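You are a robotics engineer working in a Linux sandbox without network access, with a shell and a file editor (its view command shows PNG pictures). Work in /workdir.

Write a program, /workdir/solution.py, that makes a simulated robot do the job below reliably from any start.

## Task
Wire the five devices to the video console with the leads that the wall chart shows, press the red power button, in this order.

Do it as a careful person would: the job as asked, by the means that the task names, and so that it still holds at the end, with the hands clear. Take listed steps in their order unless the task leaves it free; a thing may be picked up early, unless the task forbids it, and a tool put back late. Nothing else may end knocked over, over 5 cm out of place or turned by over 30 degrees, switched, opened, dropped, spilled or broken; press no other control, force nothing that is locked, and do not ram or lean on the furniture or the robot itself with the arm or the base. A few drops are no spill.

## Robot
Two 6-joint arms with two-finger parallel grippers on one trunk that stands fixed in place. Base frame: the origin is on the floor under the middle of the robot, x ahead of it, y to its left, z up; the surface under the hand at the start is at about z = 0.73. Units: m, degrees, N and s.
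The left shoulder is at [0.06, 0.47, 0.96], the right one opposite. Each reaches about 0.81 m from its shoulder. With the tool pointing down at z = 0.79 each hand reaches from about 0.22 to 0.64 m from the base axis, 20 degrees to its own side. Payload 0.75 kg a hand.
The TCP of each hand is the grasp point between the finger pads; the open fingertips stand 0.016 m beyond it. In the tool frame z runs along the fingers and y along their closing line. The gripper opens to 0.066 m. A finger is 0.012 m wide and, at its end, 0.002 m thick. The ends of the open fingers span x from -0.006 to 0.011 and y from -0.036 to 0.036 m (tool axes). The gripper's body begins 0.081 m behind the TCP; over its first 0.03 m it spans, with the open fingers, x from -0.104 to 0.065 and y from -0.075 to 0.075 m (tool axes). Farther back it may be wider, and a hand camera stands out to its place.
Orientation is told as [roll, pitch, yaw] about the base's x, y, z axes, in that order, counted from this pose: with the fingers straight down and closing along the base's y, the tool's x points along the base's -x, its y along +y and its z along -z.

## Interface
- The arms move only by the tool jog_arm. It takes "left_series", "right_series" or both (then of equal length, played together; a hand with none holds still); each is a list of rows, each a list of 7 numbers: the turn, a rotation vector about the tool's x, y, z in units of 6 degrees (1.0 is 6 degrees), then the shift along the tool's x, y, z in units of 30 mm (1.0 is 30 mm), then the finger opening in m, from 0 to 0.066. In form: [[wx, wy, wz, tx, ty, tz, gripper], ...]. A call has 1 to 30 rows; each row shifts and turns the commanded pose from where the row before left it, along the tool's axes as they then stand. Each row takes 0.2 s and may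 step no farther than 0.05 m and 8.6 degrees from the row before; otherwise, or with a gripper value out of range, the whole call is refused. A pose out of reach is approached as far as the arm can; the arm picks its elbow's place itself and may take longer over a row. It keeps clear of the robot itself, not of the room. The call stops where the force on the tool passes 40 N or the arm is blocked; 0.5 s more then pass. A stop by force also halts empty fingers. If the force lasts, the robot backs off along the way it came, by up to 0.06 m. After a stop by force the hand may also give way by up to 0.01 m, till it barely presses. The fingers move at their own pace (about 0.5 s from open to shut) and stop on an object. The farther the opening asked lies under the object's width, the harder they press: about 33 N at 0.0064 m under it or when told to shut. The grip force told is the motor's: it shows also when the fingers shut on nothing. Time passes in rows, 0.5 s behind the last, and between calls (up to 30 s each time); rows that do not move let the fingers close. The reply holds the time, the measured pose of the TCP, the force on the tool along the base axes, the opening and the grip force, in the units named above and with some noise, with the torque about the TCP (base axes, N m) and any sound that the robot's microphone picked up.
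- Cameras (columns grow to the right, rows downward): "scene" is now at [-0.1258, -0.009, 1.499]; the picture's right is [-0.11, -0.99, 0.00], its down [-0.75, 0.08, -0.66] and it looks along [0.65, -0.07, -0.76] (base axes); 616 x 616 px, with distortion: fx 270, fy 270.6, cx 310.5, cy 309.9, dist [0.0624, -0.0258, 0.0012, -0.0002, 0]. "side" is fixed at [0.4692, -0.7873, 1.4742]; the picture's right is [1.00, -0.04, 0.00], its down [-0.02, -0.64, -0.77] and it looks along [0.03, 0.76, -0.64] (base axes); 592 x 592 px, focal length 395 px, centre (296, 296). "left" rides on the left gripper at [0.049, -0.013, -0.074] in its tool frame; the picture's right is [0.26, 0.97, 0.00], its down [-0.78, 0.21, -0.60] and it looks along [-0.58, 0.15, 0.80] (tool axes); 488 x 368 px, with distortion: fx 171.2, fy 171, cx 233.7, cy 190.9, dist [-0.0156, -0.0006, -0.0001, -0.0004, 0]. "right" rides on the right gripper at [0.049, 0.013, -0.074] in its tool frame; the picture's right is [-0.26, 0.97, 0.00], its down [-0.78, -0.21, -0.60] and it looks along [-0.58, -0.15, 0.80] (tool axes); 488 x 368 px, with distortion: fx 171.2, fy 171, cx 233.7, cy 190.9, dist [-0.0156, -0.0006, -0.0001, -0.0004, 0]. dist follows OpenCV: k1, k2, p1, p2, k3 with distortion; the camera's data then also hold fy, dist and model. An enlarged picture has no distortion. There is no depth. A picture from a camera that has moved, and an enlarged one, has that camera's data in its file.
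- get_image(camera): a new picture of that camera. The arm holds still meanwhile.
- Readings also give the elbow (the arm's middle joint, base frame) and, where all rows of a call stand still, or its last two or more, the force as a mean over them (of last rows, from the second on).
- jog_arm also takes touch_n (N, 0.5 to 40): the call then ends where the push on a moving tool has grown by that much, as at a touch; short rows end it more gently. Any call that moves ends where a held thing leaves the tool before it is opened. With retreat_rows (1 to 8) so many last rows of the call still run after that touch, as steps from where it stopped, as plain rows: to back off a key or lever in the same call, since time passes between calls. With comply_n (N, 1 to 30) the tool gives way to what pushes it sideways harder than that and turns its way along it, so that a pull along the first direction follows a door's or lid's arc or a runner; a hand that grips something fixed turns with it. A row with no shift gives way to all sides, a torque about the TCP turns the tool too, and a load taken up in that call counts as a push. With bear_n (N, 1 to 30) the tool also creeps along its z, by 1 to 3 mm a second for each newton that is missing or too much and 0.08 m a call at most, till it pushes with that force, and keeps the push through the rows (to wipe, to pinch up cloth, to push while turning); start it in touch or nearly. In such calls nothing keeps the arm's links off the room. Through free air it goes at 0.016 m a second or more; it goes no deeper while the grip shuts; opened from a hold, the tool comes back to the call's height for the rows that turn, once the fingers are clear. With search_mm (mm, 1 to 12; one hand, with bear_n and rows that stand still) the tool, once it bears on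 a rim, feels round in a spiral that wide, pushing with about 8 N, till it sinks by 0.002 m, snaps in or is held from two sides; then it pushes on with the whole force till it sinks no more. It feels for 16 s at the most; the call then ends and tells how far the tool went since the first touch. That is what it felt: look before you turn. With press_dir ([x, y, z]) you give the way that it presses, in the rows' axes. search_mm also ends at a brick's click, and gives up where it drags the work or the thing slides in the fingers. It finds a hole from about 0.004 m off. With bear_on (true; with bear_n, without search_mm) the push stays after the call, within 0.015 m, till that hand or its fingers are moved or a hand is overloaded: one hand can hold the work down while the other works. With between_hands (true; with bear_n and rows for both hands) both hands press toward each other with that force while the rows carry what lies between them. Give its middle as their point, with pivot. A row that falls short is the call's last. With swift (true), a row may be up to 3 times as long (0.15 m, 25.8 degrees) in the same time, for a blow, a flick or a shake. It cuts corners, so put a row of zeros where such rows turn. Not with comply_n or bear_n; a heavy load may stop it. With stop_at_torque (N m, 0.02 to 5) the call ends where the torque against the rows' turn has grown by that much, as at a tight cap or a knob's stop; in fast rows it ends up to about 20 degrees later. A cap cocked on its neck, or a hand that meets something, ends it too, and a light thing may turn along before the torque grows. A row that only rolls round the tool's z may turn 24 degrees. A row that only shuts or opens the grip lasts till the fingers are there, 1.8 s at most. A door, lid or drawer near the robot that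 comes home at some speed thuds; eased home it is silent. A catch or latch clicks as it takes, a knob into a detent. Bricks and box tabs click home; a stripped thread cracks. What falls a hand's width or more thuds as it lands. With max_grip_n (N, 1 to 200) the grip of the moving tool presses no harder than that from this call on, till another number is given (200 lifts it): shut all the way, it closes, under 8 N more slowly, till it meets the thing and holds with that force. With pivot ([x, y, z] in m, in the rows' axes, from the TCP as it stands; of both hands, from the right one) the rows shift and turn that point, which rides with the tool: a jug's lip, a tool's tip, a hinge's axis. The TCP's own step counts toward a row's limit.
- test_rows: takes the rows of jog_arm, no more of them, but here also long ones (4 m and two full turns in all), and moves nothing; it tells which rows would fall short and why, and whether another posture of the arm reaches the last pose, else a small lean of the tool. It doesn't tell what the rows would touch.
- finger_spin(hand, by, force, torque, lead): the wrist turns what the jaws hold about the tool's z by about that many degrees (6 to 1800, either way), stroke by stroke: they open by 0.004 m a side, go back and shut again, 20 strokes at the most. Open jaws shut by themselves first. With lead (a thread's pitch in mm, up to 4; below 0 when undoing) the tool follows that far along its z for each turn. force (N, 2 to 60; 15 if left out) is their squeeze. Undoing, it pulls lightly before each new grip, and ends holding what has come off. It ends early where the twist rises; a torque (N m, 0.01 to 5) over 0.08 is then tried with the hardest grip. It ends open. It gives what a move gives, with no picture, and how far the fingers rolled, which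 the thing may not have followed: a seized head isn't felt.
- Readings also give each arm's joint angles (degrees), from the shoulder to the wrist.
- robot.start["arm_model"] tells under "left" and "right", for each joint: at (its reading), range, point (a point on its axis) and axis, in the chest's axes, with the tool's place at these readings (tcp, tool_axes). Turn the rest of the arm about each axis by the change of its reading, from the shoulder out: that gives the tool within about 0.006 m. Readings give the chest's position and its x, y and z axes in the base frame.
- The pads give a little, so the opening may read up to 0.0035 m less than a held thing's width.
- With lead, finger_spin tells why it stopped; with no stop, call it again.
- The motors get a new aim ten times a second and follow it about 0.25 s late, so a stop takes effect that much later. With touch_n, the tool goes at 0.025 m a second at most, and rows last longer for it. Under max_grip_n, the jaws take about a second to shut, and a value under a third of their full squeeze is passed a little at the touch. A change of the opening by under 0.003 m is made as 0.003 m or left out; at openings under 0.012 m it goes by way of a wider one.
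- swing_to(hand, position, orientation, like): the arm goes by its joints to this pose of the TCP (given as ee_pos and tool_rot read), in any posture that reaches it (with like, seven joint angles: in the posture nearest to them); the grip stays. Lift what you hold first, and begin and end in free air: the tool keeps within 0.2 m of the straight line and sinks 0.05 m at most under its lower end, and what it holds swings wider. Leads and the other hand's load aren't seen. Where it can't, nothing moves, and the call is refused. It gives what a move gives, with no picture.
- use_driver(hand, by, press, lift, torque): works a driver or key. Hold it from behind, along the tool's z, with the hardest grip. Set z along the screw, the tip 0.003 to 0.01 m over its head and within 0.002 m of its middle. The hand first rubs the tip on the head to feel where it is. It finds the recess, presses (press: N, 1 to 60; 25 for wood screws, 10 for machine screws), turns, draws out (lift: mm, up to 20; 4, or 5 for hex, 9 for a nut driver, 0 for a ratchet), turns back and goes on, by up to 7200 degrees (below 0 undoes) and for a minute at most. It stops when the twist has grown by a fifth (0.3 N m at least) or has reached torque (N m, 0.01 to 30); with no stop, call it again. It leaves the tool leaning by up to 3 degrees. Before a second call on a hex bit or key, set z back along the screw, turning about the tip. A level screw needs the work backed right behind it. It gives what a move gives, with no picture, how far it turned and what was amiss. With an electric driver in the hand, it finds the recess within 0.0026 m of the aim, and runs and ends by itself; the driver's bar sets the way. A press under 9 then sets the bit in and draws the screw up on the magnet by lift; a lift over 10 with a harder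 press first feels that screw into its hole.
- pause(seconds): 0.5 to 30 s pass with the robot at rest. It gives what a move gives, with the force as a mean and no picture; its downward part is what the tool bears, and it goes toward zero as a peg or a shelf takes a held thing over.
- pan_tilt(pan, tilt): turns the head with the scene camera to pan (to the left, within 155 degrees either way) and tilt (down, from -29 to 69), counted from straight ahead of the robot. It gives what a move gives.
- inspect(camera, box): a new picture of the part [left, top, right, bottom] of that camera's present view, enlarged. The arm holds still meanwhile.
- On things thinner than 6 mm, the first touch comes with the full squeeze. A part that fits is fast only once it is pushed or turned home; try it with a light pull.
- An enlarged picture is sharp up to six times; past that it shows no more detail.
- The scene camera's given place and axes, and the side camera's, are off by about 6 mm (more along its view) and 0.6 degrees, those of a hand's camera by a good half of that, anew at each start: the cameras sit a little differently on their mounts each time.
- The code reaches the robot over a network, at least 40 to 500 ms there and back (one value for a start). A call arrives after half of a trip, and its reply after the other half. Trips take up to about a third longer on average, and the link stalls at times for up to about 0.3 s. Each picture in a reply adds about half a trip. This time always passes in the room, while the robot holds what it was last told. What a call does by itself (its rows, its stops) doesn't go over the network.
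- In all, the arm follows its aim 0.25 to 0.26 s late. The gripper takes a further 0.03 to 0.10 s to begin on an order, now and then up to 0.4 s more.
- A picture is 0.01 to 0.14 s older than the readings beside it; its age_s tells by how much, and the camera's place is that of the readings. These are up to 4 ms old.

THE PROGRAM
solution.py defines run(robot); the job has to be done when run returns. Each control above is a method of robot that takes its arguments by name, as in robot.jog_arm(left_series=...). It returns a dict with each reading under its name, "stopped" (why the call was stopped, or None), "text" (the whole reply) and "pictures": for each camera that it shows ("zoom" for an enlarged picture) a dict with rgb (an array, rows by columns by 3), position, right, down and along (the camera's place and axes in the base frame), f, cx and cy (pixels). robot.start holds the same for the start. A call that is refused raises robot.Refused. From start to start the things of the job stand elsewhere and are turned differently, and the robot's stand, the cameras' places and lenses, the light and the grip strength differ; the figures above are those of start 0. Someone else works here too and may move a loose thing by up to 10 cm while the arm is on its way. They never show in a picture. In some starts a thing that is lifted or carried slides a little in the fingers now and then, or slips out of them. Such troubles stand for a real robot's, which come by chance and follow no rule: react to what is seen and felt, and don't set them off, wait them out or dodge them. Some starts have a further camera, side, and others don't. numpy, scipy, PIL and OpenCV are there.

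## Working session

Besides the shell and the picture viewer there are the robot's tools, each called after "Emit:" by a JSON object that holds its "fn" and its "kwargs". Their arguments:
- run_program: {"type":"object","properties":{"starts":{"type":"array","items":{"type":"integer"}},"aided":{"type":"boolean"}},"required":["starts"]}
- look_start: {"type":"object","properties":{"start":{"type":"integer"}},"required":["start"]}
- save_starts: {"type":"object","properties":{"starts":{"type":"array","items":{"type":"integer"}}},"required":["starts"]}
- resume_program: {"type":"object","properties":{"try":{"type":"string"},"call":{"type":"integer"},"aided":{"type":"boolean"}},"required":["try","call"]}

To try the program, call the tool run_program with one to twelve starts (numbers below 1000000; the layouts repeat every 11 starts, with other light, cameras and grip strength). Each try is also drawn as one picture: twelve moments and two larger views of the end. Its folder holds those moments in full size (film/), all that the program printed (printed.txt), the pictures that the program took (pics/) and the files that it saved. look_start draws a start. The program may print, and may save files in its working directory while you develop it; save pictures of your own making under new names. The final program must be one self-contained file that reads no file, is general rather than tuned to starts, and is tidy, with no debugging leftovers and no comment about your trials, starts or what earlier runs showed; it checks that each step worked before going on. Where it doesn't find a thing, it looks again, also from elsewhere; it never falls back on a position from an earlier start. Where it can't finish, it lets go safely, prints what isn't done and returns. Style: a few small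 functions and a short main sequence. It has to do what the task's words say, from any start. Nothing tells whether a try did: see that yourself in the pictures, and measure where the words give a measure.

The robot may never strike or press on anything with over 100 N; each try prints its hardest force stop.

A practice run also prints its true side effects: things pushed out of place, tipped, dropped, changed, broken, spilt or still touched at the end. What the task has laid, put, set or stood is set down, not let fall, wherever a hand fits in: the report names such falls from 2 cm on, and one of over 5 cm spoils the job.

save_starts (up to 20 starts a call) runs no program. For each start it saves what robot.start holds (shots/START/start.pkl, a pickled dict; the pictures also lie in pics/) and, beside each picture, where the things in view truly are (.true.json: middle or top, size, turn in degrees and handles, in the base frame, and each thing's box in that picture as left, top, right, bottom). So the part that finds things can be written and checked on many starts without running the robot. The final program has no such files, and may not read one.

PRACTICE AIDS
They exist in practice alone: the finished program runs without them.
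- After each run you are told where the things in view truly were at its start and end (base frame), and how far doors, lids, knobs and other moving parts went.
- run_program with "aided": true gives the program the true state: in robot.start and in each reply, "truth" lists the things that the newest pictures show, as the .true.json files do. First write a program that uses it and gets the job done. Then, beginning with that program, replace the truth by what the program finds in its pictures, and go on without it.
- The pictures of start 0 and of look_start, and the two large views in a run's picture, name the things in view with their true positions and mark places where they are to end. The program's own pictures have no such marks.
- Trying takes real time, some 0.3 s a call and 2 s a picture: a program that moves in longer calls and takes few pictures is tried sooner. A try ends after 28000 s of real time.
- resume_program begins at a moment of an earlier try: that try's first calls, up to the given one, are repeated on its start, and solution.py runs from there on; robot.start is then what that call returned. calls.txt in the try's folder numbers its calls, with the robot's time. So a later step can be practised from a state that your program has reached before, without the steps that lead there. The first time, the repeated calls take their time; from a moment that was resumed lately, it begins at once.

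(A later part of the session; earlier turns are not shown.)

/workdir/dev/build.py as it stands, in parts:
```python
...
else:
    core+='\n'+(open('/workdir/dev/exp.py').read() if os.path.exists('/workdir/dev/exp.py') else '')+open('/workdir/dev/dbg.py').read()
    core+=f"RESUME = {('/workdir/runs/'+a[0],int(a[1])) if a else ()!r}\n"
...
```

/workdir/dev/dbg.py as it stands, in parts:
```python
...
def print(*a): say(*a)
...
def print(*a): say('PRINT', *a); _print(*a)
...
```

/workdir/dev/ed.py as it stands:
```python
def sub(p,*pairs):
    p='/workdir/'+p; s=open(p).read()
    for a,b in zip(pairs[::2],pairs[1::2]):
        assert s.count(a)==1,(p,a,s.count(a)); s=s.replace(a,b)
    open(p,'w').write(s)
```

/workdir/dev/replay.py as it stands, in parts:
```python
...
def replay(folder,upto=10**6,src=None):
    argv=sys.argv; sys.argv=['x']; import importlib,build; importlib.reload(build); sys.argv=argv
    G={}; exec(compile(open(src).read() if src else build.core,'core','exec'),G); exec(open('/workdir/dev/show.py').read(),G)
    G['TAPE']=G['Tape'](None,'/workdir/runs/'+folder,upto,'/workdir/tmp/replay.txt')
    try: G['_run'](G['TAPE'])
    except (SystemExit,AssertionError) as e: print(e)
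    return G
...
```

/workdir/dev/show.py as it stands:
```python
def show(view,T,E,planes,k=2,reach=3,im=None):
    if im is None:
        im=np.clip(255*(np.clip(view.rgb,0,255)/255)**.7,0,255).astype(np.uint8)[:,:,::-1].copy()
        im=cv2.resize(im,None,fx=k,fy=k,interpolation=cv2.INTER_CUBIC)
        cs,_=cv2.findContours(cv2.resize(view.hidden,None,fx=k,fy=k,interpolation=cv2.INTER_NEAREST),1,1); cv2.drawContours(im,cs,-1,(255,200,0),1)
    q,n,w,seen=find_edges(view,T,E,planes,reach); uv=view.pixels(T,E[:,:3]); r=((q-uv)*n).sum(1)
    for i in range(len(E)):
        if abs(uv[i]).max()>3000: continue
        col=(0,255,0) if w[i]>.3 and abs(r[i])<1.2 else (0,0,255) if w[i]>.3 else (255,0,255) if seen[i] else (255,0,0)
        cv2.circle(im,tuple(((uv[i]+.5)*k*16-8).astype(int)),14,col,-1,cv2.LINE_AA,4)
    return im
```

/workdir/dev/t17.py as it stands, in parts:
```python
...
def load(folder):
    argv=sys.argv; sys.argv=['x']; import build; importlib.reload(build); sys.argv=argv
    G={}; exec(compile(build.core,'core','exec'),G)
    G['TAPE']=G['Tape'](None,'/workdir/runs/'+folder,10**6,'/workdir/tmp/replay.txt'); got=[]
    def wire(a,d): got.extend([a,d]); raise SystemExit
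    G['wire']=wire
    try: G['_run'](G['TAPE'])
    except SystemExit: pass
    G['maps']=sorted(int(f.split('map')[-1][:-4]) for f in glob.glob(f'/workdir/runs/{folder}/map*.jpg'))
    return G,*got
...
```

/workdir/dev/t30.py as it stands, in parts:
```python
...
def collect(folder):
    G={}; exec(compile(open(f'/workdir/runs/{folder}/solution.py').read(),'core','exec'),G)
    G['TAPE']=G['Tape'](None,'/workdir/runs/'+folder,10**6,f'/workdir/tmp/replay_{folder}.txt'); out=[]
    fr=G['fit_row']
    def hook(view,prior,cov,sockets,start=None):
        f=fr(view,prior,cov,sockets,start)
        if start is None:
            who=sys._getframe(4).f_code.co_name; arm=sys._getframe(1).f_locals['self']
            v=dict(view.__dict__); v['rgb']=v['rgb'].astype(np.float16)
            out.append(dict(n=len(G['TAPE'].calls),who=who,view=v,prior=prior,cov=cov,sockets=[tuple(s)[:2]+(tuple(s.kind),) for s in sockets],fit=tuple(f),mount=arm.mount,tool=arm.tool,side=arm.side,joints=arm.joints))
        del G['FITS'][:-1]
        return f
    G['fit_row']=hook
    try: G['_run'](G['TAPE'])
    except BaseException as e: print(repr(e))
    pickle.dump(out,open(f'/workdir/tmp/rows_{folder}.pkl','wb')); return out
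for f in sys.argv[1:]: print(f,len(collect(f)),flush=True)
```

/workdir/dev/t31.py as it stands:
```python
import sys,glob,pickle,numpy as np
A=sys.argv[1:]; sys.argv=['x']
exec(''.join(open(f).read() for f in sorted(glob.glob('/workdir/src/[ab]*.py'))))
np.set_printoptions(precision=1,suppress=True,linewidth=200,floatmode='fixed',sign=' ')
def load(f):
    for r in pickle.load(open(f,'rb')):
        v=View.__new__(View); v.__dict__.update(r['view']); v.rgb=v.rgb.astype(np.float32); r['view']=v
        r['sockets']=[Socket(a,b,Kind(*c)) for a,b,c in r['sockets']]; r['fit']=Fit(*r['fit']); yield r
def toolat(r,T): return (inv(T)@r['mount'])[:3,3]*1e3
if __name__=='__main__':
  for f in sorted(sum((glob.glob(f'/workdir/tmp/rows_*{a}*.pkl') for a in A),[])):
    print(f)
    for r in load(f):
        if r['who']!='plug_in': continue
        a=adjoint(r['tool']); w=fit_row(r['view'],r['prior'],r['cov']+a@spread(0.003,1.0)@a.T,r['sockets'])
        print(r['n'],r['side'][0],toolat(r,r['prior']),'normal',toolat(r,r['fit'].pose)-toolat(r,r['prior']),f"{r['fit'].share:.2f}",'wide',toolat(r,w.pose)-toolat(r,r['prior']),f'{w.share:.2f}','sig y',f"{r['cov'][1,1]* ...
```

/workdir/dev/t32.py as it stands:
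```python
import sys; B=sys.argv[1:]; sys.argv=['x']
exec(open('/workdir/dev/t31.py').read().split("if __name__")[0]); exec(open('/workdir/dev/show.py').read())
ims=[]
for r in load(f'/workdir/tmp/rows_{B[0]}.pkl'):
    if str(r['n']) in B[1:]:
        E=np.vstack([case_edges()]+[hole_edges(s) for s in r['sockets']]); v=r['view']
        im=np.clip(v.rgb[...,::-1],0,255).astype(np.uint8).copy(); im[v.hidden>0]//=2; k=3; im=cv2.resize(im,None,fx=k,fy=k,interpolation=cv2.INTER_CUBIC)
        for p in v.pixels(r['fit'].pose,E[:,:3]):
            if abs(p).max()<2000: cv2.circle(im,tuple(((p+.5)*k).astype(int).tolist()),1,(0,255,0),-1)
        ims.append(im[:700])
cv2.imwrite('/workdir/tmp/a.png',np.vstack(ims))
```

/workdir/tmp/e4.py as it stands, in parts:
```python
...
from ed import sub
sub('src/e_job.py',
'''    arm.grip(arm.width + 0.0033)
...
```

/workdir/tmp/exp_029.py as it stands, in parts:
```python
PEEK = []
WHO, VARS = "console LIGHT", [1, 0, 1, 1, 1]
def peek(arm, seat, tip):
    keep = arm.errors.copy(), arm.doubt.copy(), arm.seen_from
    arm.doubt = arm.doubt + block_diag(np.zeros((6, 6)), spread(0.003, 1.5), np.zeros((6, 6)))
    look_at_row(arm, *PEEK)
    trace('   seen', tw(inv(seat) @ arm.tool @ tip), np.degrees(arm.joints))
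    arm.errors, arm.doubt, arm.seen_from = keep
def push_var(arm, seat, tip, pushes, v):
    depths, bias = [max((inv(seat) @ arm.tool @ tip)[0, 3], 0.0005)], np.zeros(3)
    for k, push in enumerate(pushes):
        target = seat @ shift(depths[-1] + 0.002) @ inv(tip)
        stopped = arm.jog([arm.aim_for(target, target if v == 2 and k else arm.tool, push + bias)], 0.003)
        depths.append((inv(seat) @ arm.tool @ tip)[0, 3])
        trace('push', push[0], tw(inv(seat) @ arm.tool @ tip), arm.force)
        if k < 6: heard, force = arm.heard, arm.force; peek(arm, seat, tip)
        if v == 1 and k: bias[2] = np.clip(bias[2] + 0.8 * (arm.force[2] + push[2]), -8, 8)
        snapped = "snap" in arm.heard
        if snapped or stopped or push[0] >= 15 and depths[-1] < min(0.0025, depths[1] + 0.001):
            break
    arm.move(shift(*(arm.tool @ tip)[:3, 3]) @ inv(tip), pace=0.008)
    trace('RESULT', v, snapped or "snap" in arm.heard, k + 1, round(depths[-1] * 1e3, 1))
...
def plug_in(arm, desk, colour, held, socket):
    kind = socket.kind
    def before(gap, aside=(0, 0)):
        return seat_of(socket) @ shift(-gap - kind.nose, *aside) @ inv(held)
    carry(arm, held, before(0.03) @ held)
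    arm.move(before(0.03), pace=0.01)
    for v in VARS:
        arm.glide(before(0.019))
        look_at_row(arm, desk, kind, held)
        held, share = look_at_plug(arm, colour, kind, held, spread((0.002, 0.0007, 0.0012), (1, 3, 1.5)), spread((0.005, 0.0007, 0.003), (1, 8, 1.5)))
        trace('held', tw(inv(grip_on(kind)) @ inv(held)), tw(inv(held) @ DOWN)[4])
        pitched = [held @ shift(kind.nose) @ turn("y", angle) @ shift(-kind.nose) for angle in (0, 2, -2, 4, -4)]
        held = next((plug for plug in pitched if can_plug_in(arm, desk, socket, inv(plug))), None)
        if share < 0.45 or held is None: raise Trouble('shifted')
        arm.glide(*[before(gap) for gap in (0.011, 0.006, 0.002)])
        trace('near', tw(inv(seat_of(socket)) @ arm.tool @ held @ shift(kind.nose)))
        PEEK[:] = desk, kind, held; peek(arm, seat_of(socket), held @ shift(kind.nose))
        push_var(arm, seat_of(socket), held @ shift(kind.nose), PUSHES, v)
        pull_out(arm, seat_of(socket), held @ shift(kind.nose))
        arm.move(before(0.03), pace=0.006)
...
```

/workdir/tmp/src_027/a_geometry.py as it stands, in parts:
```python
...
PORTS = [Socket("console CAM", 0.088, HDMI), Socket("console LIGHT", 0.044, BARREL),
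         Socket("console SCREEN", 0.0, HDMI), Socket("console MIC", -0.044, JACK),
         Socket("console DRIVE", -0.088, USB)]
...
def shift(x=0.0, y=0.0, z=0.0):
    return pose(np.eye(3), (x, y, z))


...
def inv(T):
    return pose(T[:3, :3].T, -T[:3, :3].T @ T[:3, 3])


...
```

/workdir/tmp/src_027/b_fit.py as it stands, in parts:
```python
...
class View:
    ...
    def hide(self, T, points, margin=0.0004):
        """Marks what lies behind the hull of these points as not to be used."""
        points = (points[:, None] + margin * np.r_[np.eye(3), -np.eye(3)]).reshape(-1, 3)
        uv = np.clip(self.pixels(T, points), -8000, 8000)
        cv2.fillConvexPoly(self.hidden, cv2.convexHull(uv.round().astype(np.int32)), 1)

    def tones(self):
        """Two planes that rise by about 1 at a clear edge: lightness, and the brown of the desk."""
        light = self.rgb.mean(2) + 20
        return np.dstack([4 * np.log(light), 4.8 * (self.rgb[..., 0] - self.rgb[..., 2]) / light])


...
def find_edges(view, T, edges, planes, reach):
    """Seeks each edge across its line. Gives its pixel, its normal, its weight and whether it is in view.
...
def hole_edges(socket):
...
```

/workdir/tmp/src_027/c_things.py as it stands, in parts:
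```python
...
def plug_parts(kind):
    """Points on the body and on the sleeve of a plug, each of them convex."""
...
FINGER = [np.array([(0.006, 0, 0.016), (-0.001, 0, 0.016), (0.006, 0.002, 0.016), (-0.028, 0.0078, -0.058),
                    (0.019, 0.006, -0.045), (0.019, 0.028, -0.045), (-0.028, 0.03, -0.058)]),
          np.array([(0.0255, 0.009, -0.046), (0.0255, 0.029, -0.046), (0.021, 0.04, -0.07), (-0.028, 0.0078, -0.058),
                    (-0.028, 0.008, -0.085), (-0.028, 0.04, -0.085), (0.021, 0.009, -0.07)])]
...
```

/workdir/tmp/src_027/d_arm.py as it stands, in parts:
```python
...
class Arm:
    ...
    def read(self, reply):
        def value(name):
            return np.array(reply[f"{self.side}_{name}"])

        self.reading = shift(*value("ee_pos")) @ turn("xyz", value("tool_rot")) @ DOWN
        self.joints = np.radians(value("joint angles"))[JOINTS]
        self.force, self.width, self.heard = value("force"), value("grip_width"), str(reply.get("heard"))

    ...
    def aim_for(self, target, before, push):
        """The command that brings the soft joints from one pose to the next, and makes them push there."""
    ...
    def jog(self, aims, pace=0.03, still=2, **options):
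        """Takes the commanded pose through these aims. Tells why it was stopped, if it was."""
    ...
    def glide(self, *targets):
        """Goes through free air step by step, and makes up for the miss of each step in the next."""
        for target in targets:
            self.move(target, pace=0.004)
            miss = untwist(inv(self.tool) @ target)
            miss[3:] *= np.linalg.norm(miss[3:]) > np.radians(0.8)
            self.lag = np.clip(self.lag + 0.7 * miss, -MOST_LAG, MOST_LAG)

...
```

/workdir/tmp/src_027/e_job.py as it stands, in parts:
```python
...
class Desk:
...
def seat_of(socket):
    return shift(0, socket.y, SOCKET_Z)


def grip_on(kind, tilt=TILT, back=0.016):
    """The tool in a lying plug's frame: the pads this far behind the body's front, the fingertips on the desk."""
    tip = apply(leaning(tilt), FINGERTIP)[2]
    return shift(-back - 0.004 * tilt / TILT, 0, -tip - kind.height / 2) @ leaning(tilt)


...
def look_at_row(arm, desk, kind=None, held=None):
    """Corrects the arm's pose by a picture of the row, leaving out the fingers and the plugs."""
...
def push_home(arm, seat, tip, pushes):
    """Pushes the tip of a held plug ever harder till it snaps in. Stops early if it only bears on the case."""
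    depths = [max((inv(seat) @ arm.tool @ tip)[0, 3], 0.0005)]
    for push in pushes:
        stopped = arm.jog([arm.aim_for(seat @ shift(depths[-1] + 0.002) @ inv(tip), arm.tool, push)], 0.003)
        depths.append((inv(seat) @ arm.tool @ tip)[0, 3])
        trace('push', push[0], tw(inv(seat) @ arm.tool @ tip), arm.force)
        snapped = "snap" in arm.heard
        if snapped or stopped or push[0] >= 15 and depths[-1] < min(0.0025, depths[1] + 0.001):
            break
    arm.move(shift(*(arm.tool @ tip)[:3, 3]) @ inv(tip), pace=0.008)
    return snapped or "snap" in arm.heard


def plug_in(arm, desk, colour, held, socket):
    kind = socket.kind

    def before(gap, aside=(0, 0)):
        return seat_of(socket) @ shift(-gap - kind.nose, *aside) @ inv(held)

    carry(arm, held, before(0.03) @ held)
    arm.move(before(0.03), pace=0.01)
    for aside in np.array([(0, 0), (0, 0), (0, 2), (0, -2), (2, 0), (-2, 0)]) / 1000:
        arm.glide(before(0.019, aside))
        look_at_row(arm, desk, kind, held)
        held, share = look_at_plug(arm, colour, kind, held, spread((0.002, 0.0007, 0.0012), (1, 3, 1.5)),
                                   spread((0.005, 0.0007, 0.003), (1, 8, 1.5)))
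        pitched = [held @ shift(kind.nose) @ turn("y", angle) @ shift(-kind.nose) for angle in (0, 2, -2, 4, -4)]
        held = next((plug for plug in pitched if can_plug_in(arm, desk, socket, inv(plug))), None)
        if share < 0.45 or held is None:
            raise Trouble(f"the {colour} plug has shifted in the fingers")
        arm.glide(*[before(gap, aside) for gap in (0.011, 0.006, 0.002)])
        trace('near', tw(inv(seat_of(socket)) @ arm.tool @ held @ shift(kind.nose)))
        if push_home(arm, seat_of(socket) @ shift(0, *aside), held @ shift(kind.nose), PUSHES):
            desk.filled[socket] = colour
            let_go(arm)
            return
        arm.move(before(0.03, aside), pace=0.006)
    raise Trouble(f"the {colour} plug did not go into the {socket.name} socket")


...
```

View /workdir/tmp/a.png

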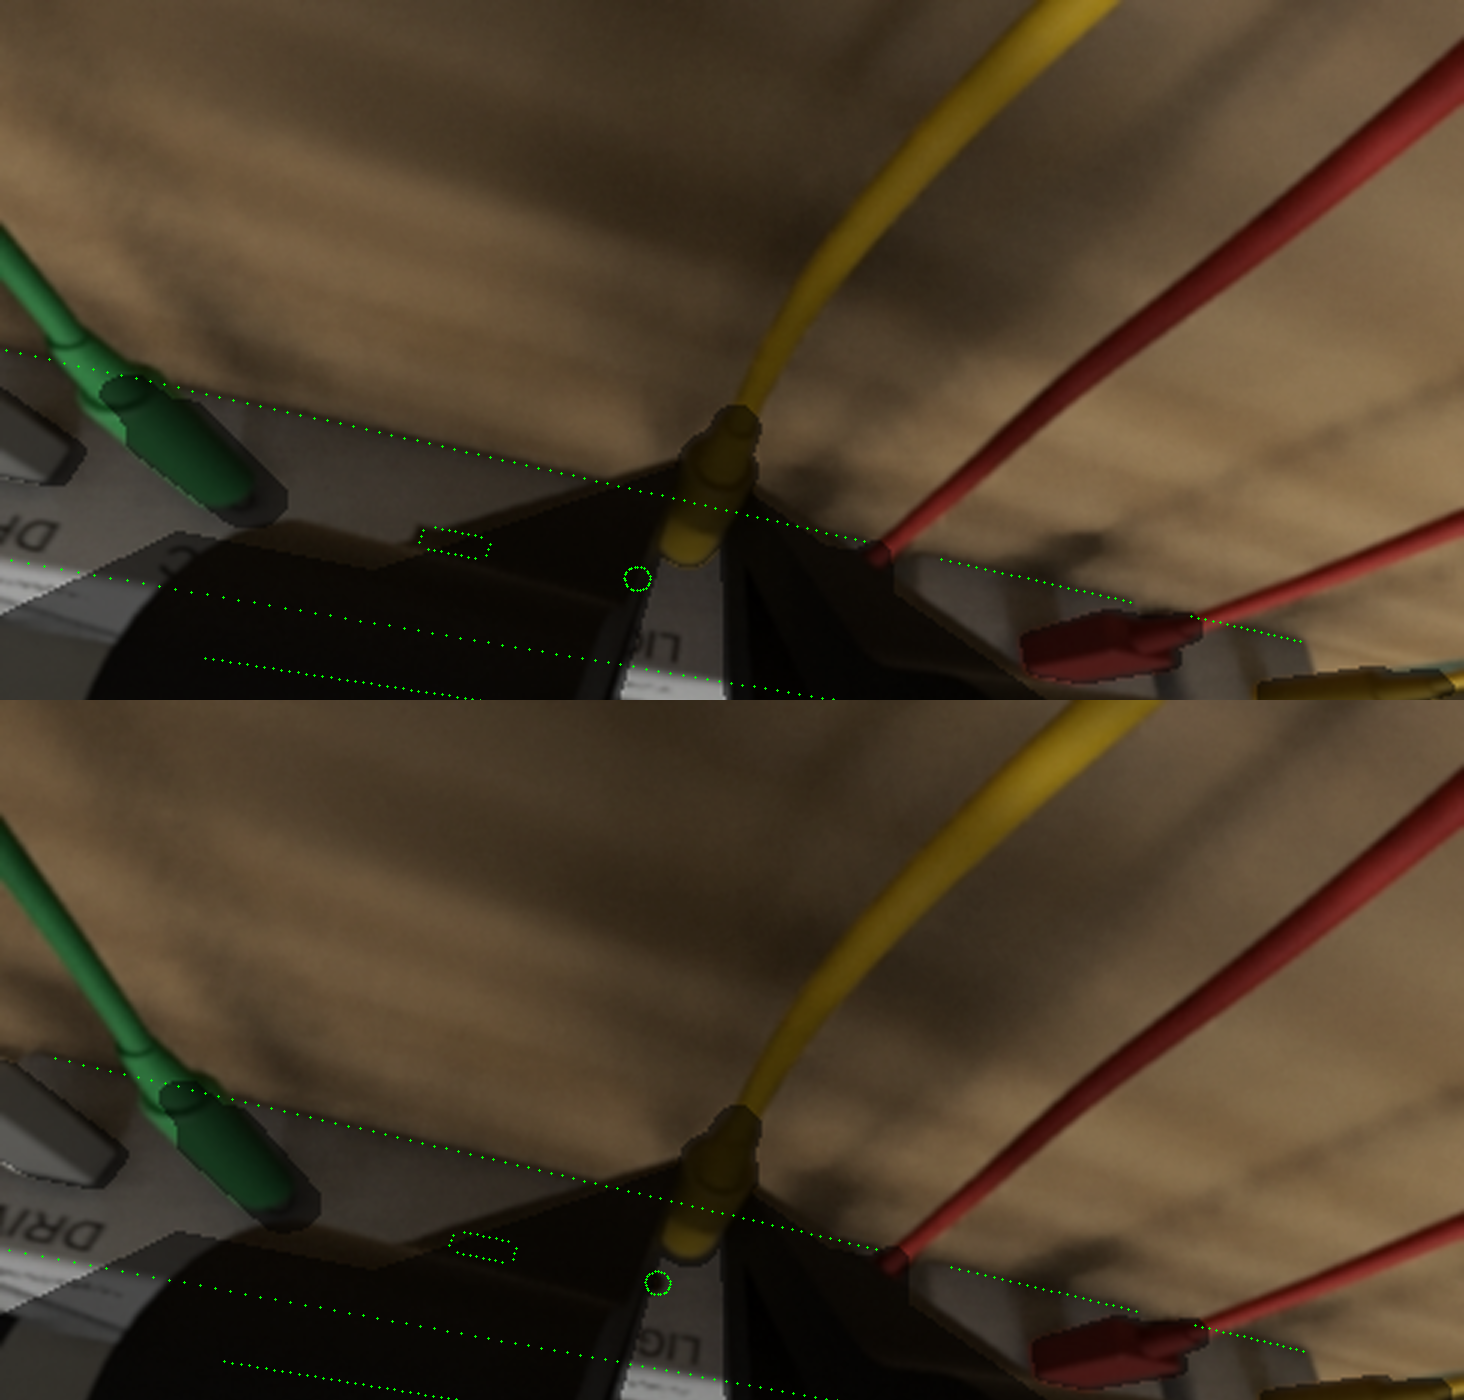

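```bash
cd /workdir && cat src/c_things.py | head -90; cat > dev/t33.py <<'E'
import sys; sys.argv=['x']
exec(open('/workdir/dev/t31.py').read().split("if __name__")[0]); trace=lambda *a:0
exec(''.join(open(f).read() for f in sorted(glob.glob('/workdir/src/[cde]*.py'))))
R={r['side']:r for r in load('/workdir/tmp/rows_027_start106.pkl')}
for side,r in R.items():
  for socket in PORTS[:2]+PORTS[3:]:
    kind=socket.kind; held=inv(grip_on(kind)); print(side,socket.name,'rows: gap; cols y -6..6')
    for gap in (0.03,0.019,0.011,0.006,0.002):
      out=[]
      for y in np.arange(-6,7,2)/1000:
        v=r['view']; v.hidden[:]=0; tool=seat_of(socket)@shift(-gap-kind.nose,y)@inv(held)
        for part in FINGER:
            for s in ((1,-1,1),(1,1,1)): v.hide(r['mount'],(part+(0,(kind.width-.0014)/2,0))*s,0.0007)
        for part in plug_parts(kind): v.hide(r['mount']@held,part)
        E=hole_edges(socket); _,_,w,seen=find_edges(v,r['mount']@inv(tool),E,v.tones(),3)
        out.append((seen*E[:,7]**2).sum())
      print('  ',gap,np.array(out))
E
OMP_NUM_THREADS=1 python3 dev/t33.py
```

```text
# ---------------------------------------------------------------- leads, chart and fingers

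def likeness(rgb, colour):
    """0 on the desk, 1 on a lead of this colour."""
    red, green, blue = np.moveaxis(np.log(cv2.GaussianBlur(rgb, (0, 0), 0.6) + 12), -1, 0)
    a, b = red - green, green - blue
    tests = {"red": [(a - 0.25) / 0.6],
             "yellow": [(b - 0.4) / 0.6, (a + 0.2) / 0.3],
             "green": [(0.1 - a) / 0.65, b / 0.4],
             "blue": [(0.05 - b) / 0.5, (0.1 - a) / 0.4],
             "white": [1.3 - np.hypot(a, b - 0.04) / 0.22, (np.minimum(red, blue) - 4.62) / 0.4]}
    return np.clip(np.min(tests[colour], 0), 0, 1)


class DeskMap:
    """A level plane from above, a millimetre to the pixel."""

    def __init__(self, views, T, low, high, height):
        x, y = (np.arange(a, b, 0.001) for a, b in zip(low, high))
        self.low, self.rgb = np.array(low), np.zeros((len(x), len(y), 3), np.float32)
        for view in views:
            uv = view.pixels(T, grid(x, y, [height]).reshape(len(x), len(y), 3))
            self.rgb = np.where(view.shows(uv)[..., None], sample(view.rgb, uv), self.rgb)
        self.layers = {colour: likeness(self.rgb, colour) for colour in COLOURS}

    def at(self, layer, points):
        return sample(layer, (points[..., 1::-1] - self.low[::-1]) * 1000)

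    def clutter(self, T, points, but=None):
        """How much of these points of the frame T is taken up by leads."""
        layers = [layer for colour, layer in self.layers.items() if colour != but]
        spots = apply(T, np.c_[points, np.zeros(len(points))])
        return np.clip(2.5 * np.max([self.at(layer, spots) for layer in layers], 0) - 0.75, 0, 1).mean()

    def course(self, colour, ends):
        """A cord's way from one end round its bend to the other: x, y and how much of the cord shows there."""
        layer, width = self.layers[colour], self.rgb.shape[1]
        shown, covered = cv2.GaussianBlur(layer, (0, 0), 1.5), np.max(list(self.layers.values()), 0) > 0.3
        off = cv2.distanceTransform((shown < 0.3).astype(np.uint8), cv2.DIST_L2, 3)
        off[:50] *= self.rgb[:50, :, 0] > self.rgb[:50, :, 2] + 10
        toll = (2 - shown + off * np.where(covered, 2, 10)).ravel()
        steps = diags([1.0] * 4, [1, -1, width, -width], (toll.size, toll.size)) @ diags(toll)
        bend = np.argmax(shown - 2 * cv2.GaussianBlur(layer, (0, 0), 10) > 0.25)
        before = dijkstra(steps, indices=bend, return_predecessors=True)[1]
        legs = [[np.ravel_multi_index(((end - self.low) * 1000).astype(int), layer.shape, "clip")] for end in ends]
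        for leg in legs:
            while leg[-1] != bend:
                leg.append(before[leg[-1]])
        way = np.r_[legs[0], legs[1][::-1]][::3]
        return np.c_[self.low + np.c_[way // width, way % width] / 1000, shown.flat[way]]

    def plugs(self, colour, kind):
        """The poses of the plugs of this colour, the clearest first. Each is then left out, lest it mask the next."""
        layer, half, near = self.layers[colour].copy(), kind.width / 2, np.linspace(-1, 1, 9)
        along = np.linspace(-0.012, 0.012, 7)
        patches = [grid(along, [half - 0.0012, half - 0.002]), grid(along, [0.0012 - half, 0.002 - half]),
                   grid(np.linspace(-0.017, -0.032, 14), [0]), grid(along, [-half - 0.003, half + 0.003]),
                   grid(along / 3, [-0.0065, 0.0065]) - (0.023, 0), grid(along / 3, [-0.003, 0.003]) + (0.023, 0)]

        def scores(places):
            spin, middle = np.exp(1j * np.radians(places[:, 2:])), places[:, :1] + 1j * places[:, 1:2]
            spots = [middle + spin * (points @ [1, 1j]) for points in patches]
            means = (self.at(layer, np.dstack([s.real, s.imag])).mean(1) for s in spots)
            left, right, cord, beside, behind, ahead = means
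            return 0.7 * np.minimum(left, right) + 0.3 * cord - 0.6 * beside - 0.3 * behind - 0.2 * ahead

        def best_near(place):
            for metres, angles in ((0.008, np.arange(-180, 180, 8)), (0.002, near * 6)):
                places = place + grid(near * metres, near * metres, angles)
                place = places[scores(places).argmax()]
            return scores(place[None])[0] * (place[0] < -0.012), *place

        while True:
            blobs = cv2.GaussianBlur(layer, (0, 0), 4) - 0.6 * cv2.GaussianBlur(layer, (0, 0), 20)
            peaks = np.argwhere((blobs == cv2.dilate(blobs, np.ones((13, 13)))) & (blobs > 0.42))
            peaks = peaks[np.argsort(-blobs[tuple(peaks.T)])][:40]
            score, x, y, angle = max([best_near(np.r_[self.low + peak / 1000, 0]) for peak in peaks] + [(0,) * 4])
            if score < 0.25:
                return
            plug = shift(x, y, kind.height / 2) @ turn("z", angle) @ shift(BODY / 2)
            yield plug
            corners = apply(plug, grid((0.001, -BODY - SLEEVE), (-half - 0.001, half + 0.001), [0]))[:, :2]
            cv2.fillConvexPoly(layer, cv2.convexHull(((corners - self.low) * 1000).round().astype(int)[:, ::-1]), 0)

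    def cord(self, colour, start):
        """Poses on the cord of this colour, in their order from the given place and with x along it toward there."""
        points = np.r_[[start], self.low + np.argwhere(self.layers[colour][::3, ::3] > 0.5) * 0.003]
        hops, spots = cdist(points, points) * 1000, []
        way = dijkstra(hops ** 3 * (hops < 70), indices=0)
        for k in np.argsort(way)[:np.isfinite(way).sum()]:
left console CAM rows: gap; cols y -6..6
   0.03 [ 6.0  6.0  6.0  5.0  3.0  3.0  3.0]
   0.019 [ 6.0  6.0  6.0  5.0  3.0  3.0  3.0]
   0.011 [ 6.0  6.0  6.0  5.0  3.0  3.0  3.0]
   0.006 [ 6.0  6.0  6.0  5.0  3.0  3.0  3.0]
   0.002 [ 3.0  4.0  2.0  2.0  1.0  2.0  1.0]
left console LIGHT rows: gap; cols y -6..6
   0.03 [ 12.0  12.0  11.1   6.3   6.1   2.4   0.0]
   0.019 [ 12.0  12.0  12.0   6.8   6.1   4.7   0.0]
   0.011 [ 12.0  11.9  11.9   7.3   6.1   5.2   0.0]
   0.006 [ 10.7  10.7   9.7   6.0   4.9   4.7   0.0]
   0.002 [ 7.0  6.9  6.9  3.2  3.1  2.9  0.0]
left console MIC rows: gap; cols y -6..6
   0.03 [ 12.0  12.0  12.0   7.3   6.1   0.0   0.0]
   0.019 [ 12.0  12.0  12.0   8.3   6.1   0.0   0.0]
   0.011 [ 12.0  12.0  12.0   7.8   6.1   0.0   0.0]
   0.006 [ 12.0  12.0  11.9   8.3   6.1   1.4   0.0]
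   0.002 [ 10.7  10.2   9.7   7.0   5.0   3.3   0.0]
left console DRIVE rows: gap; cols y -6..6
   0.03 [ 6.0  6.0  5.0  3.0  3.0  3.0  3.0]
   0.019 [ 6.0  6.0  6.0  3.0  3.0  3.0  3.0]
   0.011 [ 6.0  6.0  6.0  3.0  3.0  3.0  3.0]
   0.006 [ 3.0  6.0  6.0  3.0  3.0  3.0  3.0]
   0.002 [ 2.0  4.0  4.0  2.0  2.0  2.0  2.0]
right console CAM rows: gap; cols y -6..6
   0.03 [ 3.0  3.0  3.0  6.0  6.0  6.0  6.0]
   0.019 [ 3.0  3.0  3.0  5.0  6.0  6.0  6.0]
   0.011 [ 3.0  3.0  3.0  4.0  6.0  6.0  6.0]
   0.006 [ 3.0  3.0  3.0  4.0  5.0  5.0  6.0]
   0.002 [ 1.0  1.0  1.0  2.0  2.0  2.0  3.0]
right console LIGHT rows: gap; cols y -6..6
   0.03 [  0.0   3.3   6.1   6.3  11.1  12.0  12.0]
   0.019 [  0.0   5.2   6.1   7.3  12.0  12.0  12.0]
   0.011 [  0.0   5.8   6.1   7.1  11.8  11.8  11.9]
   0.006 [  0.0   4.8   4.1   6.0   9.7  10.2   9.8]
   0.002 [ 0.0  2.9  2.2  3.2  5.1  6.9  6.1]
right console MIC rows: gap; cols y -6..6
   0.03 [  0.0   0.0   6.0   6.8  12.0  12.0  12.0]
   0.019 [  0.0   0.0   6.1   7.3  12.0  12.0  12.0]
   0.011 [  0.0   0.0   6.1   8.3  12.0  12.0  12.0]
   0.006 [  0.0   3.9   6.2  10.1  11.8  11.9  12.0]
   0.002 [  0.0   4.7   4.1   9.8   9.7  10.2  10.7]
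right console DRIVE rows: gap; cols y -6..6
   0.03 [ 3.0  3.0  3.0  3.0  3.0  6.0  6.0]
   0.019 [ 3.0  3.0  3.0  3.0  3.0  6.0  6.0]
   0.011 [ 3.0  3.0  3.0  3.0  4.0  6.0  6.0]
   0.006 [ 3.0  3.0  3.0  3.0  4.0  6.0  5.0]
   0.002 [ 2.0  2.0  2.0  1.0  2.0  4.0  2.0]
```

```bash
cd /workdir && kill -- -$(cat /tmp/bash_jobs.1000/d1673050c666/pid); python3 - <<'E'
import sys; sys.path.insert(0,'dev')
from ed import sub
sub('src/e_job.py',
'''    """Pushes the tip of a held plug ever harder till it snaps in. Stops early if it only bears on the case."""
    depths = [max((inv(seat) @ arm.tool @ tip)[0, 3], 0.0005)]
    for push in pushes:
        stopped = arm.jog([arm.aim_for(seat @ shift(depths[-1] + 0.002) @ inv(tip), arm.tool, push)], 0.003)
        depths.append((inv(seat) @ arm.tool @ tip)[0, 3])
''','''    """Pushes the tip of a held plug ever harder till it snaps in. Stops early if it only bears on the case.

    It gives way to the force that it feels upward or downward, which would jam the nose.
    """
    depths, relief = [max((inv(seat) @ arm.tool @ tip)[0, 3], 0.0005)], np.zeros(3)
    for push in pushes:
        stopped = arm.jog([arm.aim_for(seat @ shift(depths[-1] + 0.002) @ inv(tip), arm.tool, push + relief)], 0.003)
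        depths.append((inv(seat) @ arm.tool @ tip)[0, 3])
        if len(depths) > 2:
            relief[2] = np.clip(relief[2] + 0.8 * (arm.force[2] + push[2]), -8, 8)
''',
'''def plug_in(arm, desk, colour, held, socket):
    kind = socket.kind
''','''def plug_in(arm, desk, colour, held, socket):
    """Looks at the hole from a little aside, where no finger hides it, and again from straight in front."""
    kind = socket.kind
''',
'''        arm.glide(before(0.019, aside))
''','''        arm.glide(*[before(gap, (-0.003 * arm.sign, 0)) for gap in (0.026, 0.02)])
''',
'''        arm.glide(*[before(gap, aside) for gap in (0.011, 0.006, 0.002)])
''','''        arm.glide(before(0.015), before(0.01))
        look_at_row(arm, desk, kind, held)
        arm.glide(before(0.006, aside), before(0.002, aside))
''')
s=open('tmp/exp_029.py').read()
s=s.replace('[1, 0, 1, 1, 1]','[1, 0, 1, 0, 1, 0]').replace("        if k < 6: heard, force = arm.heard, arm.force; peek(arm, seat, tip)\n","")
s=s.replace("        arm.glide(before(0.019))\n","        arm.glide(*[before(gap, (-0.003 * arm.sign, 0)) for gap in (0.026, 0.02)])\n")
s=s.replace("        arm.glide(*[before(gap) for gap in (0.011, 0.006, 0.002)])\n","        arm.glide(before(0.015), before(0.01))\n        look_at_row(arm, desk, kind, held)\n        arm.glide(before(0.006), before(0.002))\n")
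open('dev/exp.py','w').write(s)
E
python3 dev/build.py 027_start104 26
```

```text
(no output)
```

Emit:
{"fn": "resume_program", "kwargs": {"try": "027_start104", "call": 293}}

```text
start 104: the program ran to its end; ended at 1054 s after 161 calls; force stops 0; side effects: none; picture: runs/030_start104/film.png
truly, at the start (base frame, m): yellow lead middle [0.315, 0.082, 0.732]; yellow plug middle [0.444, 0.069, 0.736], turned -113.0 degrees; yellow plug middle [0.417, 0.001, 0.736], turned -112.0 degrees; red lead middle [0.35, 0.218, 0.732]; red plug middle [0.434, 0.322, 0.735], turned -53.0 degrees; red plug middle [0.468, 0.26, 0.735], turned -56.0 degrees; green lead middle [0.321, 0.137, 0.736]; green plug middle [0.433, 0.182, 0.736], turned -85.0 degrees; green plug middle [0.459, 0.136, 0.736], turned -81.0 degrees; blue lead middle [0.269, -0.285, 0.732]; blue plug middle [0.371, -0.204, 0.735], turned -68.0 degrees; blue plug middle [0.398, -0.271, 0.735], turned -68.0 degrees; white lead middle [0.278, -0.093, 0.732]; white plug middle [0.405, -0.064, 0.735], turned -93.0 degrees; white plug middle [0.401, -0.136, 0.735], turned -93.0 degrees; red power button middle [0.591, -0.013, 0.789], slid to -0.0 (shut 0.0, open 0.003)
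truly, at the end (base frame, m): yellow lead middle [0.365, 0.232, 0.739]; yellow plug middle [0.51, 0.312, 0.758], turned -89.0 degrees; yellow plug middle [0.444, 0.099, 0.736], turned -118.0 degrees; red lead middle [0.387, 0.19, 0.741]; red plug middle [0.51, 0.225, 0.758], turned -90.0 degrees; red plug middle [0.51, 0.145, 0.758], turned -90.0 degrees; green lead middle [0.353, -0.06, 0.74]; green plug middle [0.505, 0.013, 0.757], turned -89.0 degrees; green plug middle [0.398, -0.228, 0.739], turned -151.0 degrees; blue lead middle [0.269, -0.285, 0.732]; blue plug middle [0.371, -0.204, 0.735], turned -67.0 degrees; blue plug middle [0.398, -0.271, 0.735], turned -68.0 degrees; white lead middle [0.401, -0.158, 0.744]; white plug middle [0.51, -0.031, 0.757], turned -90.0 degrees; white plug middle [0.511, -0.28, 0.758], turned -90.0 degrees; red power button middle [0.591, -0.013, 0.789], slid to -0.0 (shut 0.0, open 0.003)
truly, parts that move: red power button slides from 0 (shut) to 3 (open) mm: -0 at the start, -0 to -0 on the way, -0 at the end
Not done: the wiring and the power button, because experiment over.
```

```bash
cd /workdir && grep "locate\|near\|RESULT\|=====\|seen\|push \|PRINT" runs/030*/log.txt | tail -n +7 | cut -c1-110 | head -90
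```

```text
[28] ===== yellow console LIGHT left [-97.72 -32.49 -48.50] 0.016 -30.0 0.0 True
[30]   locate l True [-113  -14   53] moved [ 0.36 -2.54  1.12] [-0.79 -0.52  0.02] share 0.91
[41]   locate l True [-46  46  42] moved [ 0.44  0.08 -0.90] [ 0.07  0.11 -0.04] share 0.76
[45]   locate l True [-39  44  44] moved [ 0.04 -0.08 -0.07] [-0.00 -0.03  0.01] share 0.77
[47] near [-3.05  0.39 -0.43  0.19 -0.13  0.30]
[48]   locate l True [-32  47  43] moved [ 0.08  3.41 -0.01] [ 0.01 -0.06  0.11] share 0.85
[48]    seen [-3.14  3.99 -0.15  0.20 -0.19  0.37] [ 48.10  49.00  75.60 -40.10  45.00  72.90]
[49] push 1 [ 1.99 -1.00 -0.35  0.26  0.13  0.17] [-3.70  2.50  0.60]
[50] push 5 [ 2.21 -3.59  0.03  0.06  0.12 -0.61] [-3.00 -3.40 -3.60]
[51] push 10 [ 2.30 -4.08  0.25 -0.03  0.04 -0.56] [-4.90 -2.40 -4.00]
[52] push 15 [ 3.15 -4.22  0.36 -0.21 -0.05 -0.56] [-7.00 -5.50 -3.80]
[53] push 20 [ 3.87 -4.37  0.32 -0.38 -0.05 -0.55] [-9.60 -5.90 -3.40]
[54] push 24 [ 6.08 -5.10  0.47 -0.32 -0.39 -0.90] [-12.50  -6.40  -2.10]
[55] push 24 [11.35 -5.38  0.34 -0.43 -0.62 -0.67] [-13.60  -7.60   0.90]
[56] RESULT 1 True 7 11.3
[65]   locate l True [-47  43  44] moved [ 0.10  1.83  0.18] [ 0.01 -0.02  0.00] share 0.82
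[69]   locate l True [-38  44  43] moved [ 0.06  0.15 -0.04] [-0.01 -0.01 -0.00] share 0.79
[71] near [-2.53  0.20 -0.73  0.17 -0.09  0.37]
[72]   locate l True [-30  45  42] moved [-0.08  1.02  0.04] [-0.06  0.00 -0.04] share 0.85
[72]    seen [-2.78  1.55 -0.53  0.11 -0.03  0.32] [ 47.70  49.70  73.60 -36.40  46.50  69.10]
[73] push 1 [ 2.05 -1.46  0.34  0.06 -0.09  0.08] [-3.00  1.70  0.40]
[74] push 5 [ 2.66 -2.02  0.28  0.06  0.13 -0.14] [-4.40  1.50 -0.90]
[75] push 10 [ 3.10 -2.32  0.32  0.05  0.03 -0.14] [-7.40 -1.70 -5.40]
[76] push 15 [ 3.59 -2.77  0.44  0.13 -0.00 -0.50] [-9.70 -0.90 -7.10]
[77] push 20 [ 5.42 -2.80  0.89 -0.32 -0.20 -0.41] [-11.20  -3.40  -6.40]
[78] push 24 [ 7.10 -3.27  0.93 -0.33 -0.30 -0.32] [-18.60   1.70  -1.70]
[79] push 24 [11.04 -3.40  1.08 -0.09 -0.55 -0.50] [-17.30  -3.50  -3.90]
[80] RESULT 0 True 7 11.0
[89]   locate l True [-48  41  43] moved [-0.03  0.14 -0.01] [-0.01  0.02 -0.00] share 0.88
[93]   locate l True [-37  44  43] moved [-0.05  0.11 -0.02] [-0.03 -0.01  0.00] share 0.82
[95] near [-2.43  1.11 -0.37  0.17 -0.09  0.19]
[96]   locate l True [-29  46  43] moved [-0.13  1.10 -0.03] [-0.06 -0.03 -0.11] share 0.88
[96]    seen [-2.76  2.09 -0.06  0.12 -0.03  0.09] [ 46.80  50.30  71.20 -31.20  48.80  63.60]
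[97] push 1 [ 1.88 -1.11  0.37  0.17  0.08  0.41] [-3.10  2.30  0.20]
[98] push 5 [ 2.21 -1.55  0.25  0.26  0.30 -0.07] [-3.40 -1.70 -3.60]
[99] push 10 [ 2.44 -1.69  0.42  0.16  0.20 -0.11] [-5.20 -3.50 -4.40]
[100] push 15 [ 4.24 -2.18  0.49 -0.20  0.11  0.04] [-9.20 -4.00 -1.70]
[101] push 20 [ 6.71 -2.47  0.34  0.05 -0.14 -0.34] [-14.80  -2.50   4.30]
[102] push 24 [11.18 -3.00  0.11 -0.05 -0.30 -0.31] [-17.50  -2.20  -1.40]
[103] RESULT 1 True 6 11.2
[112]   locate l True [-46  40  44] moved [ 0.07  0.05  0.10] [-0.02 -0.01  0.00] share 0.86
[116]   locate l True [-37  44  43] moved [-0.06  0.05 -0.20] [-0.00  0.00 -0.00] share 0.84
[118] near [-1.42  0.06 -0.39  0.09 -0.17  0.30]
[119]   locate l True [-28  45  42] moved [ 0.14  0.89  0.05] [-0.07 -0.03 -0.10] share 0.85
[119]    seen [-1.62  0.81 -0.14 -0.00 -0.17  0.16] [ 46.60  50.80  70.20 -30.10  49.50  62.70]
[120] push 1 [ 1.95 -1.27  0.16  0.09 -0.01  0.44] [-3.70  2.60  1.70]
[121] push 5 [ 2.18 -1.48  0.19  0.19  0.32  0.05] [-3.10 -2.00 -5.10]
[122] push 10 [ 3.06 -1.74  0.29 -0.09  0.11 -0.05] [-5.70 -3.10 -6.40]
[123] push 15 [ 5.67 -2.49  0.23 -0.12 -0.41 -0.32] [-9.90  1.40 -2.50]
[124] push 20 [ 6.99 -2.92  0.10  0.07 -0.03 -0.22] [-16.00   1.20  -2.10]
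[125] push 24 [11.19 -2.85  0.76 -0.49 -0.47 -0.21] [-13.30  -4.90 -10.50]
[126] RESULT 0 True 6 11.2
[135]   locate l True [-47  41  43] moved [-0.01 -0.01 -0.03] [-0.00  0.01 -0.01] share 0.91
[139]   locate l True [-36  43  43] moved [ 0.00  0.04 -0.01] [-0.01 -0.01  0.01] share 0.83
[141] near [-2.42 -0.83 -0.32  0.02 -0.08  0.30]
[142]   locate l True [-29  44  42] moved [ 0.01  1.35  0.08] [-0.05 -0.03 -0.09] share 0.82
[142]    seen [-2.52  0.49  0.08 -0.03 -0.09  0.22] [ 46.70  50.90  69.70 -29.40  50.10  62.40]
[143] push 1 [ 1.73 -1.09  0.29  0.00 -0.08  0.06] [-3.50  2.00 -0.10]
[144] push 5 [ 3.67 -1.39  0.08  0.28  0.19  0.12] [-6.40  3.00  0.40]
[145] push 10 [ 5.09 -1.84 -0.28  0.09 -0.06 -0.23] [-5.60 -2.90 -4.80]
[146] push 15 [ 5.83 -2.45  0.13  0.09 -0.06 -0.24] [-11.80   0.70  -2.00]
[147] push 20 [ 6.40 -2.76  0.07 -0.00  0.09 -0.39] [-14.60  -0.30  -4.00]
[148] push 24 [ 6.87 -3.02  0.17 -0.19 -0.00 -0.26] [-15.70  -3.30  -2.20]
[149] push 24 [11.16 -2.94  0.42 -0.57 -0.51 -0.29] [-14.80  -6.90  -0.80]
[150] RESULT 1 True 7 11.2
[159]   locate l True [-47  40  44] moved [-0.02 -0.07  0.00] [ 0.00  0.00 -0.01] share 0.92
[163]   locate l True [-36  45  40] moved [ 0.04  0.03  0.08] [-0.01 -0.02  0.00] share 0.82
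[165] near [-2.21  0.51 -0.13 -0.05 -0.18  0.28]
[166]   locate l True [-28  45  42] moved [-0.18  0.62  0.02] [-0.04 -0.03 -0.04] share 0.83
[166]    seen [-2.30  1.08  0.22 -0.08 -0.15  0.26] [ 46.40  51.00  69.60 -28.90  50.10  61.90]
[167] push 1 [ 1.69 -0.99  0.60 -0.06 -0.06  0.02] [-3.30  2.40  1.50]
[168] push 5 [ 3.17 -1.46  0.64  0.03  0.02  0.13] [-6.90  2.00  0.80]
[169] push 10 [ 5.11 -2.14  0.28  0.03 -0.01 -0.08] [-7.20  2.00  0.90]
[170] push 15 [ 5.49 -2.67  0.22  0.03  0.05 -0.29] [-9.90 -1.10 -3.50]
[171] push 20 [ 6.01 -2.93  0.49 -0.16 -0.03 -0.16] [-12.90  -2.30  -7.00]
[172] push 24 [ 6.77 -3.53  0.73 -0.07 -0.08 -0.43] [-18.80  -1.00  -5.50]
[173] push 24 [10.92 -3.17  1.93 -0.55 -0.59 -0.29] [-14.40  -7.40  -8.10]
[174] RESULT 0 True 7 10.9
[187] PRINT Not done: the wiring and the power button, because experiment over.
```

```bash
cd /workdir && cat > dev/t34.py <<'E'
# t34.py folder upto calls... : replays a resumed try and keeps its looks at the row
import sys,os,pickle,numpy as np
folder,upto=sys.argv[1],int(sys.argv[2])
G={}; exec(compile(open(f'/workdir/runs/{folder}/solution.py').read(),'core','exec'),G)
G['TAPE']=G['Tape'](None,'/workdir/runs/'+folder,upto,f'/workdir/tmp/replay.txt'); out=[]
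fr=G['fit_row']
def hook(view,prior,cov,sockets,start=None):
    f=fr(view,prior,cov,sockets,start)
    if start is None:
        who=sys._getframe(4).f_code.co_name; arm=sys._getframe(1).f_locals['self']
        v=dict(view.__dict__); v['rgb']=v['rgb'].astype(np.float16)
        out.append(dict(n=len(G['TAPE'].calls),who=who,view=v,prior=prior,cov=cov,sockets=[tuple(s)[:2]+(tuple(s.kind),) for s in sockets],fit=tuple(f),mount=arm.mount,tool=arm.tool,side=arm.side,joints=arm.joints))
    del G['FITS'][:-1]
    return f
G['fit_row']=hook
try: G['_run'](G['TAPE'])
except BaseException as e: print(repr(e))
pickle.dump(out,open(f'/workdir/tmp/rows_{folder}.pkl','wb')); print([r['n'] for r in out])
E
export OMP_NUM_THREADS=1; time python3 dev/t34.py 030_start104 1000; python3 dev/t31.py 030;  sed -i 's/ims.append(im\[:700\])/ims.append(im[330:700])/' dev/t32.py; python3 dev/t32.py 030_start104 41 45 48 65
```

```text
Not done: the wiring and the power button, because experiment over.
[30, 41, 45, 48, 65, 69, 72, 89, 93, 96, 112, 116, 119, 135, 139, 142, 159, 163, 166]
/workdir/tmp/rows_030_start104.pkl
41 l [-46.7  45.7  42.4] normal [ 0.4  0.1 -0.9] 0.76 wide [ 0.6  2.5 -1.0] 0.85 sig y 2.0 4
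45 l [-38.8  44.0  43.6] normal [ 0.0 -0.1 -0.1] 0.77 wide [-0.0  3.1 -0.1] 0.85 sig y 2.0 4
65 l [-47.0  41.1  43.4] normal [ 0.1  1.8  0.2] 0.82 wide [ 0.1  2.9  0.3] 0.87 sig y 1.7 4
69 l [-37.6  44.0  43.2] normal [ 0.1  0.1 -0.0] 0.79 wide [ 0.1  1.4 -0.1] 0.85 sig y 0.7 4
89 l [-47.5  41.0  43.3] normal [-0.0  0.1 -0.0] 0.88 wide [-0.1  1.1  0.0] 0.88 sig y 0.6 4
93 l [-37.1  43.6  42.6] normal [-0.1  0.1 -0.0] 0.82 wide [-0.2  1.3  0.0] 0.85 sig y 0.5 4
112 l [-46.2  40.3  44.1] normal [ 0.1  0.1  0.1] 0.86 wide [ 0.1  0.2  0.1] 0.88 sig y 0.4 4
116 l [-36.9  43.9  43.1] normal [-0.1  0.1 -0.2] 0.84 wide [-0.0  1.1 -0.3] 0.86 sig y 0.4 4
135 l [-46.5  41.2  43.2] normal [-0.0 -0.0 -0.0] 0.91 wide [-0.0  0.0 -0.0] 0.91 sig y 0.4 4
139 l [-35.7  43.4  42.9] normal [ 0.0  0.0 -0.0] 0.83 wide [-0.0  1.1 -0.1] 0.88 sig y 0.4 4
159 l [-46.5  40.1  43.6] normal [-0.0 -0.1  0.0] 0.92 wide [-0.1 -0.2  0.1] 0.88 sig y 0.4 4
163 l [-36.5  45.2  40.4] normal [ 0.0  0.0  0.1] 0.82 wide [ 0.1  1.2  0.0] 0.88 sig y 0.4 4
real	0m27.242s
user	0m26.284s
sys	0m0.407s
```

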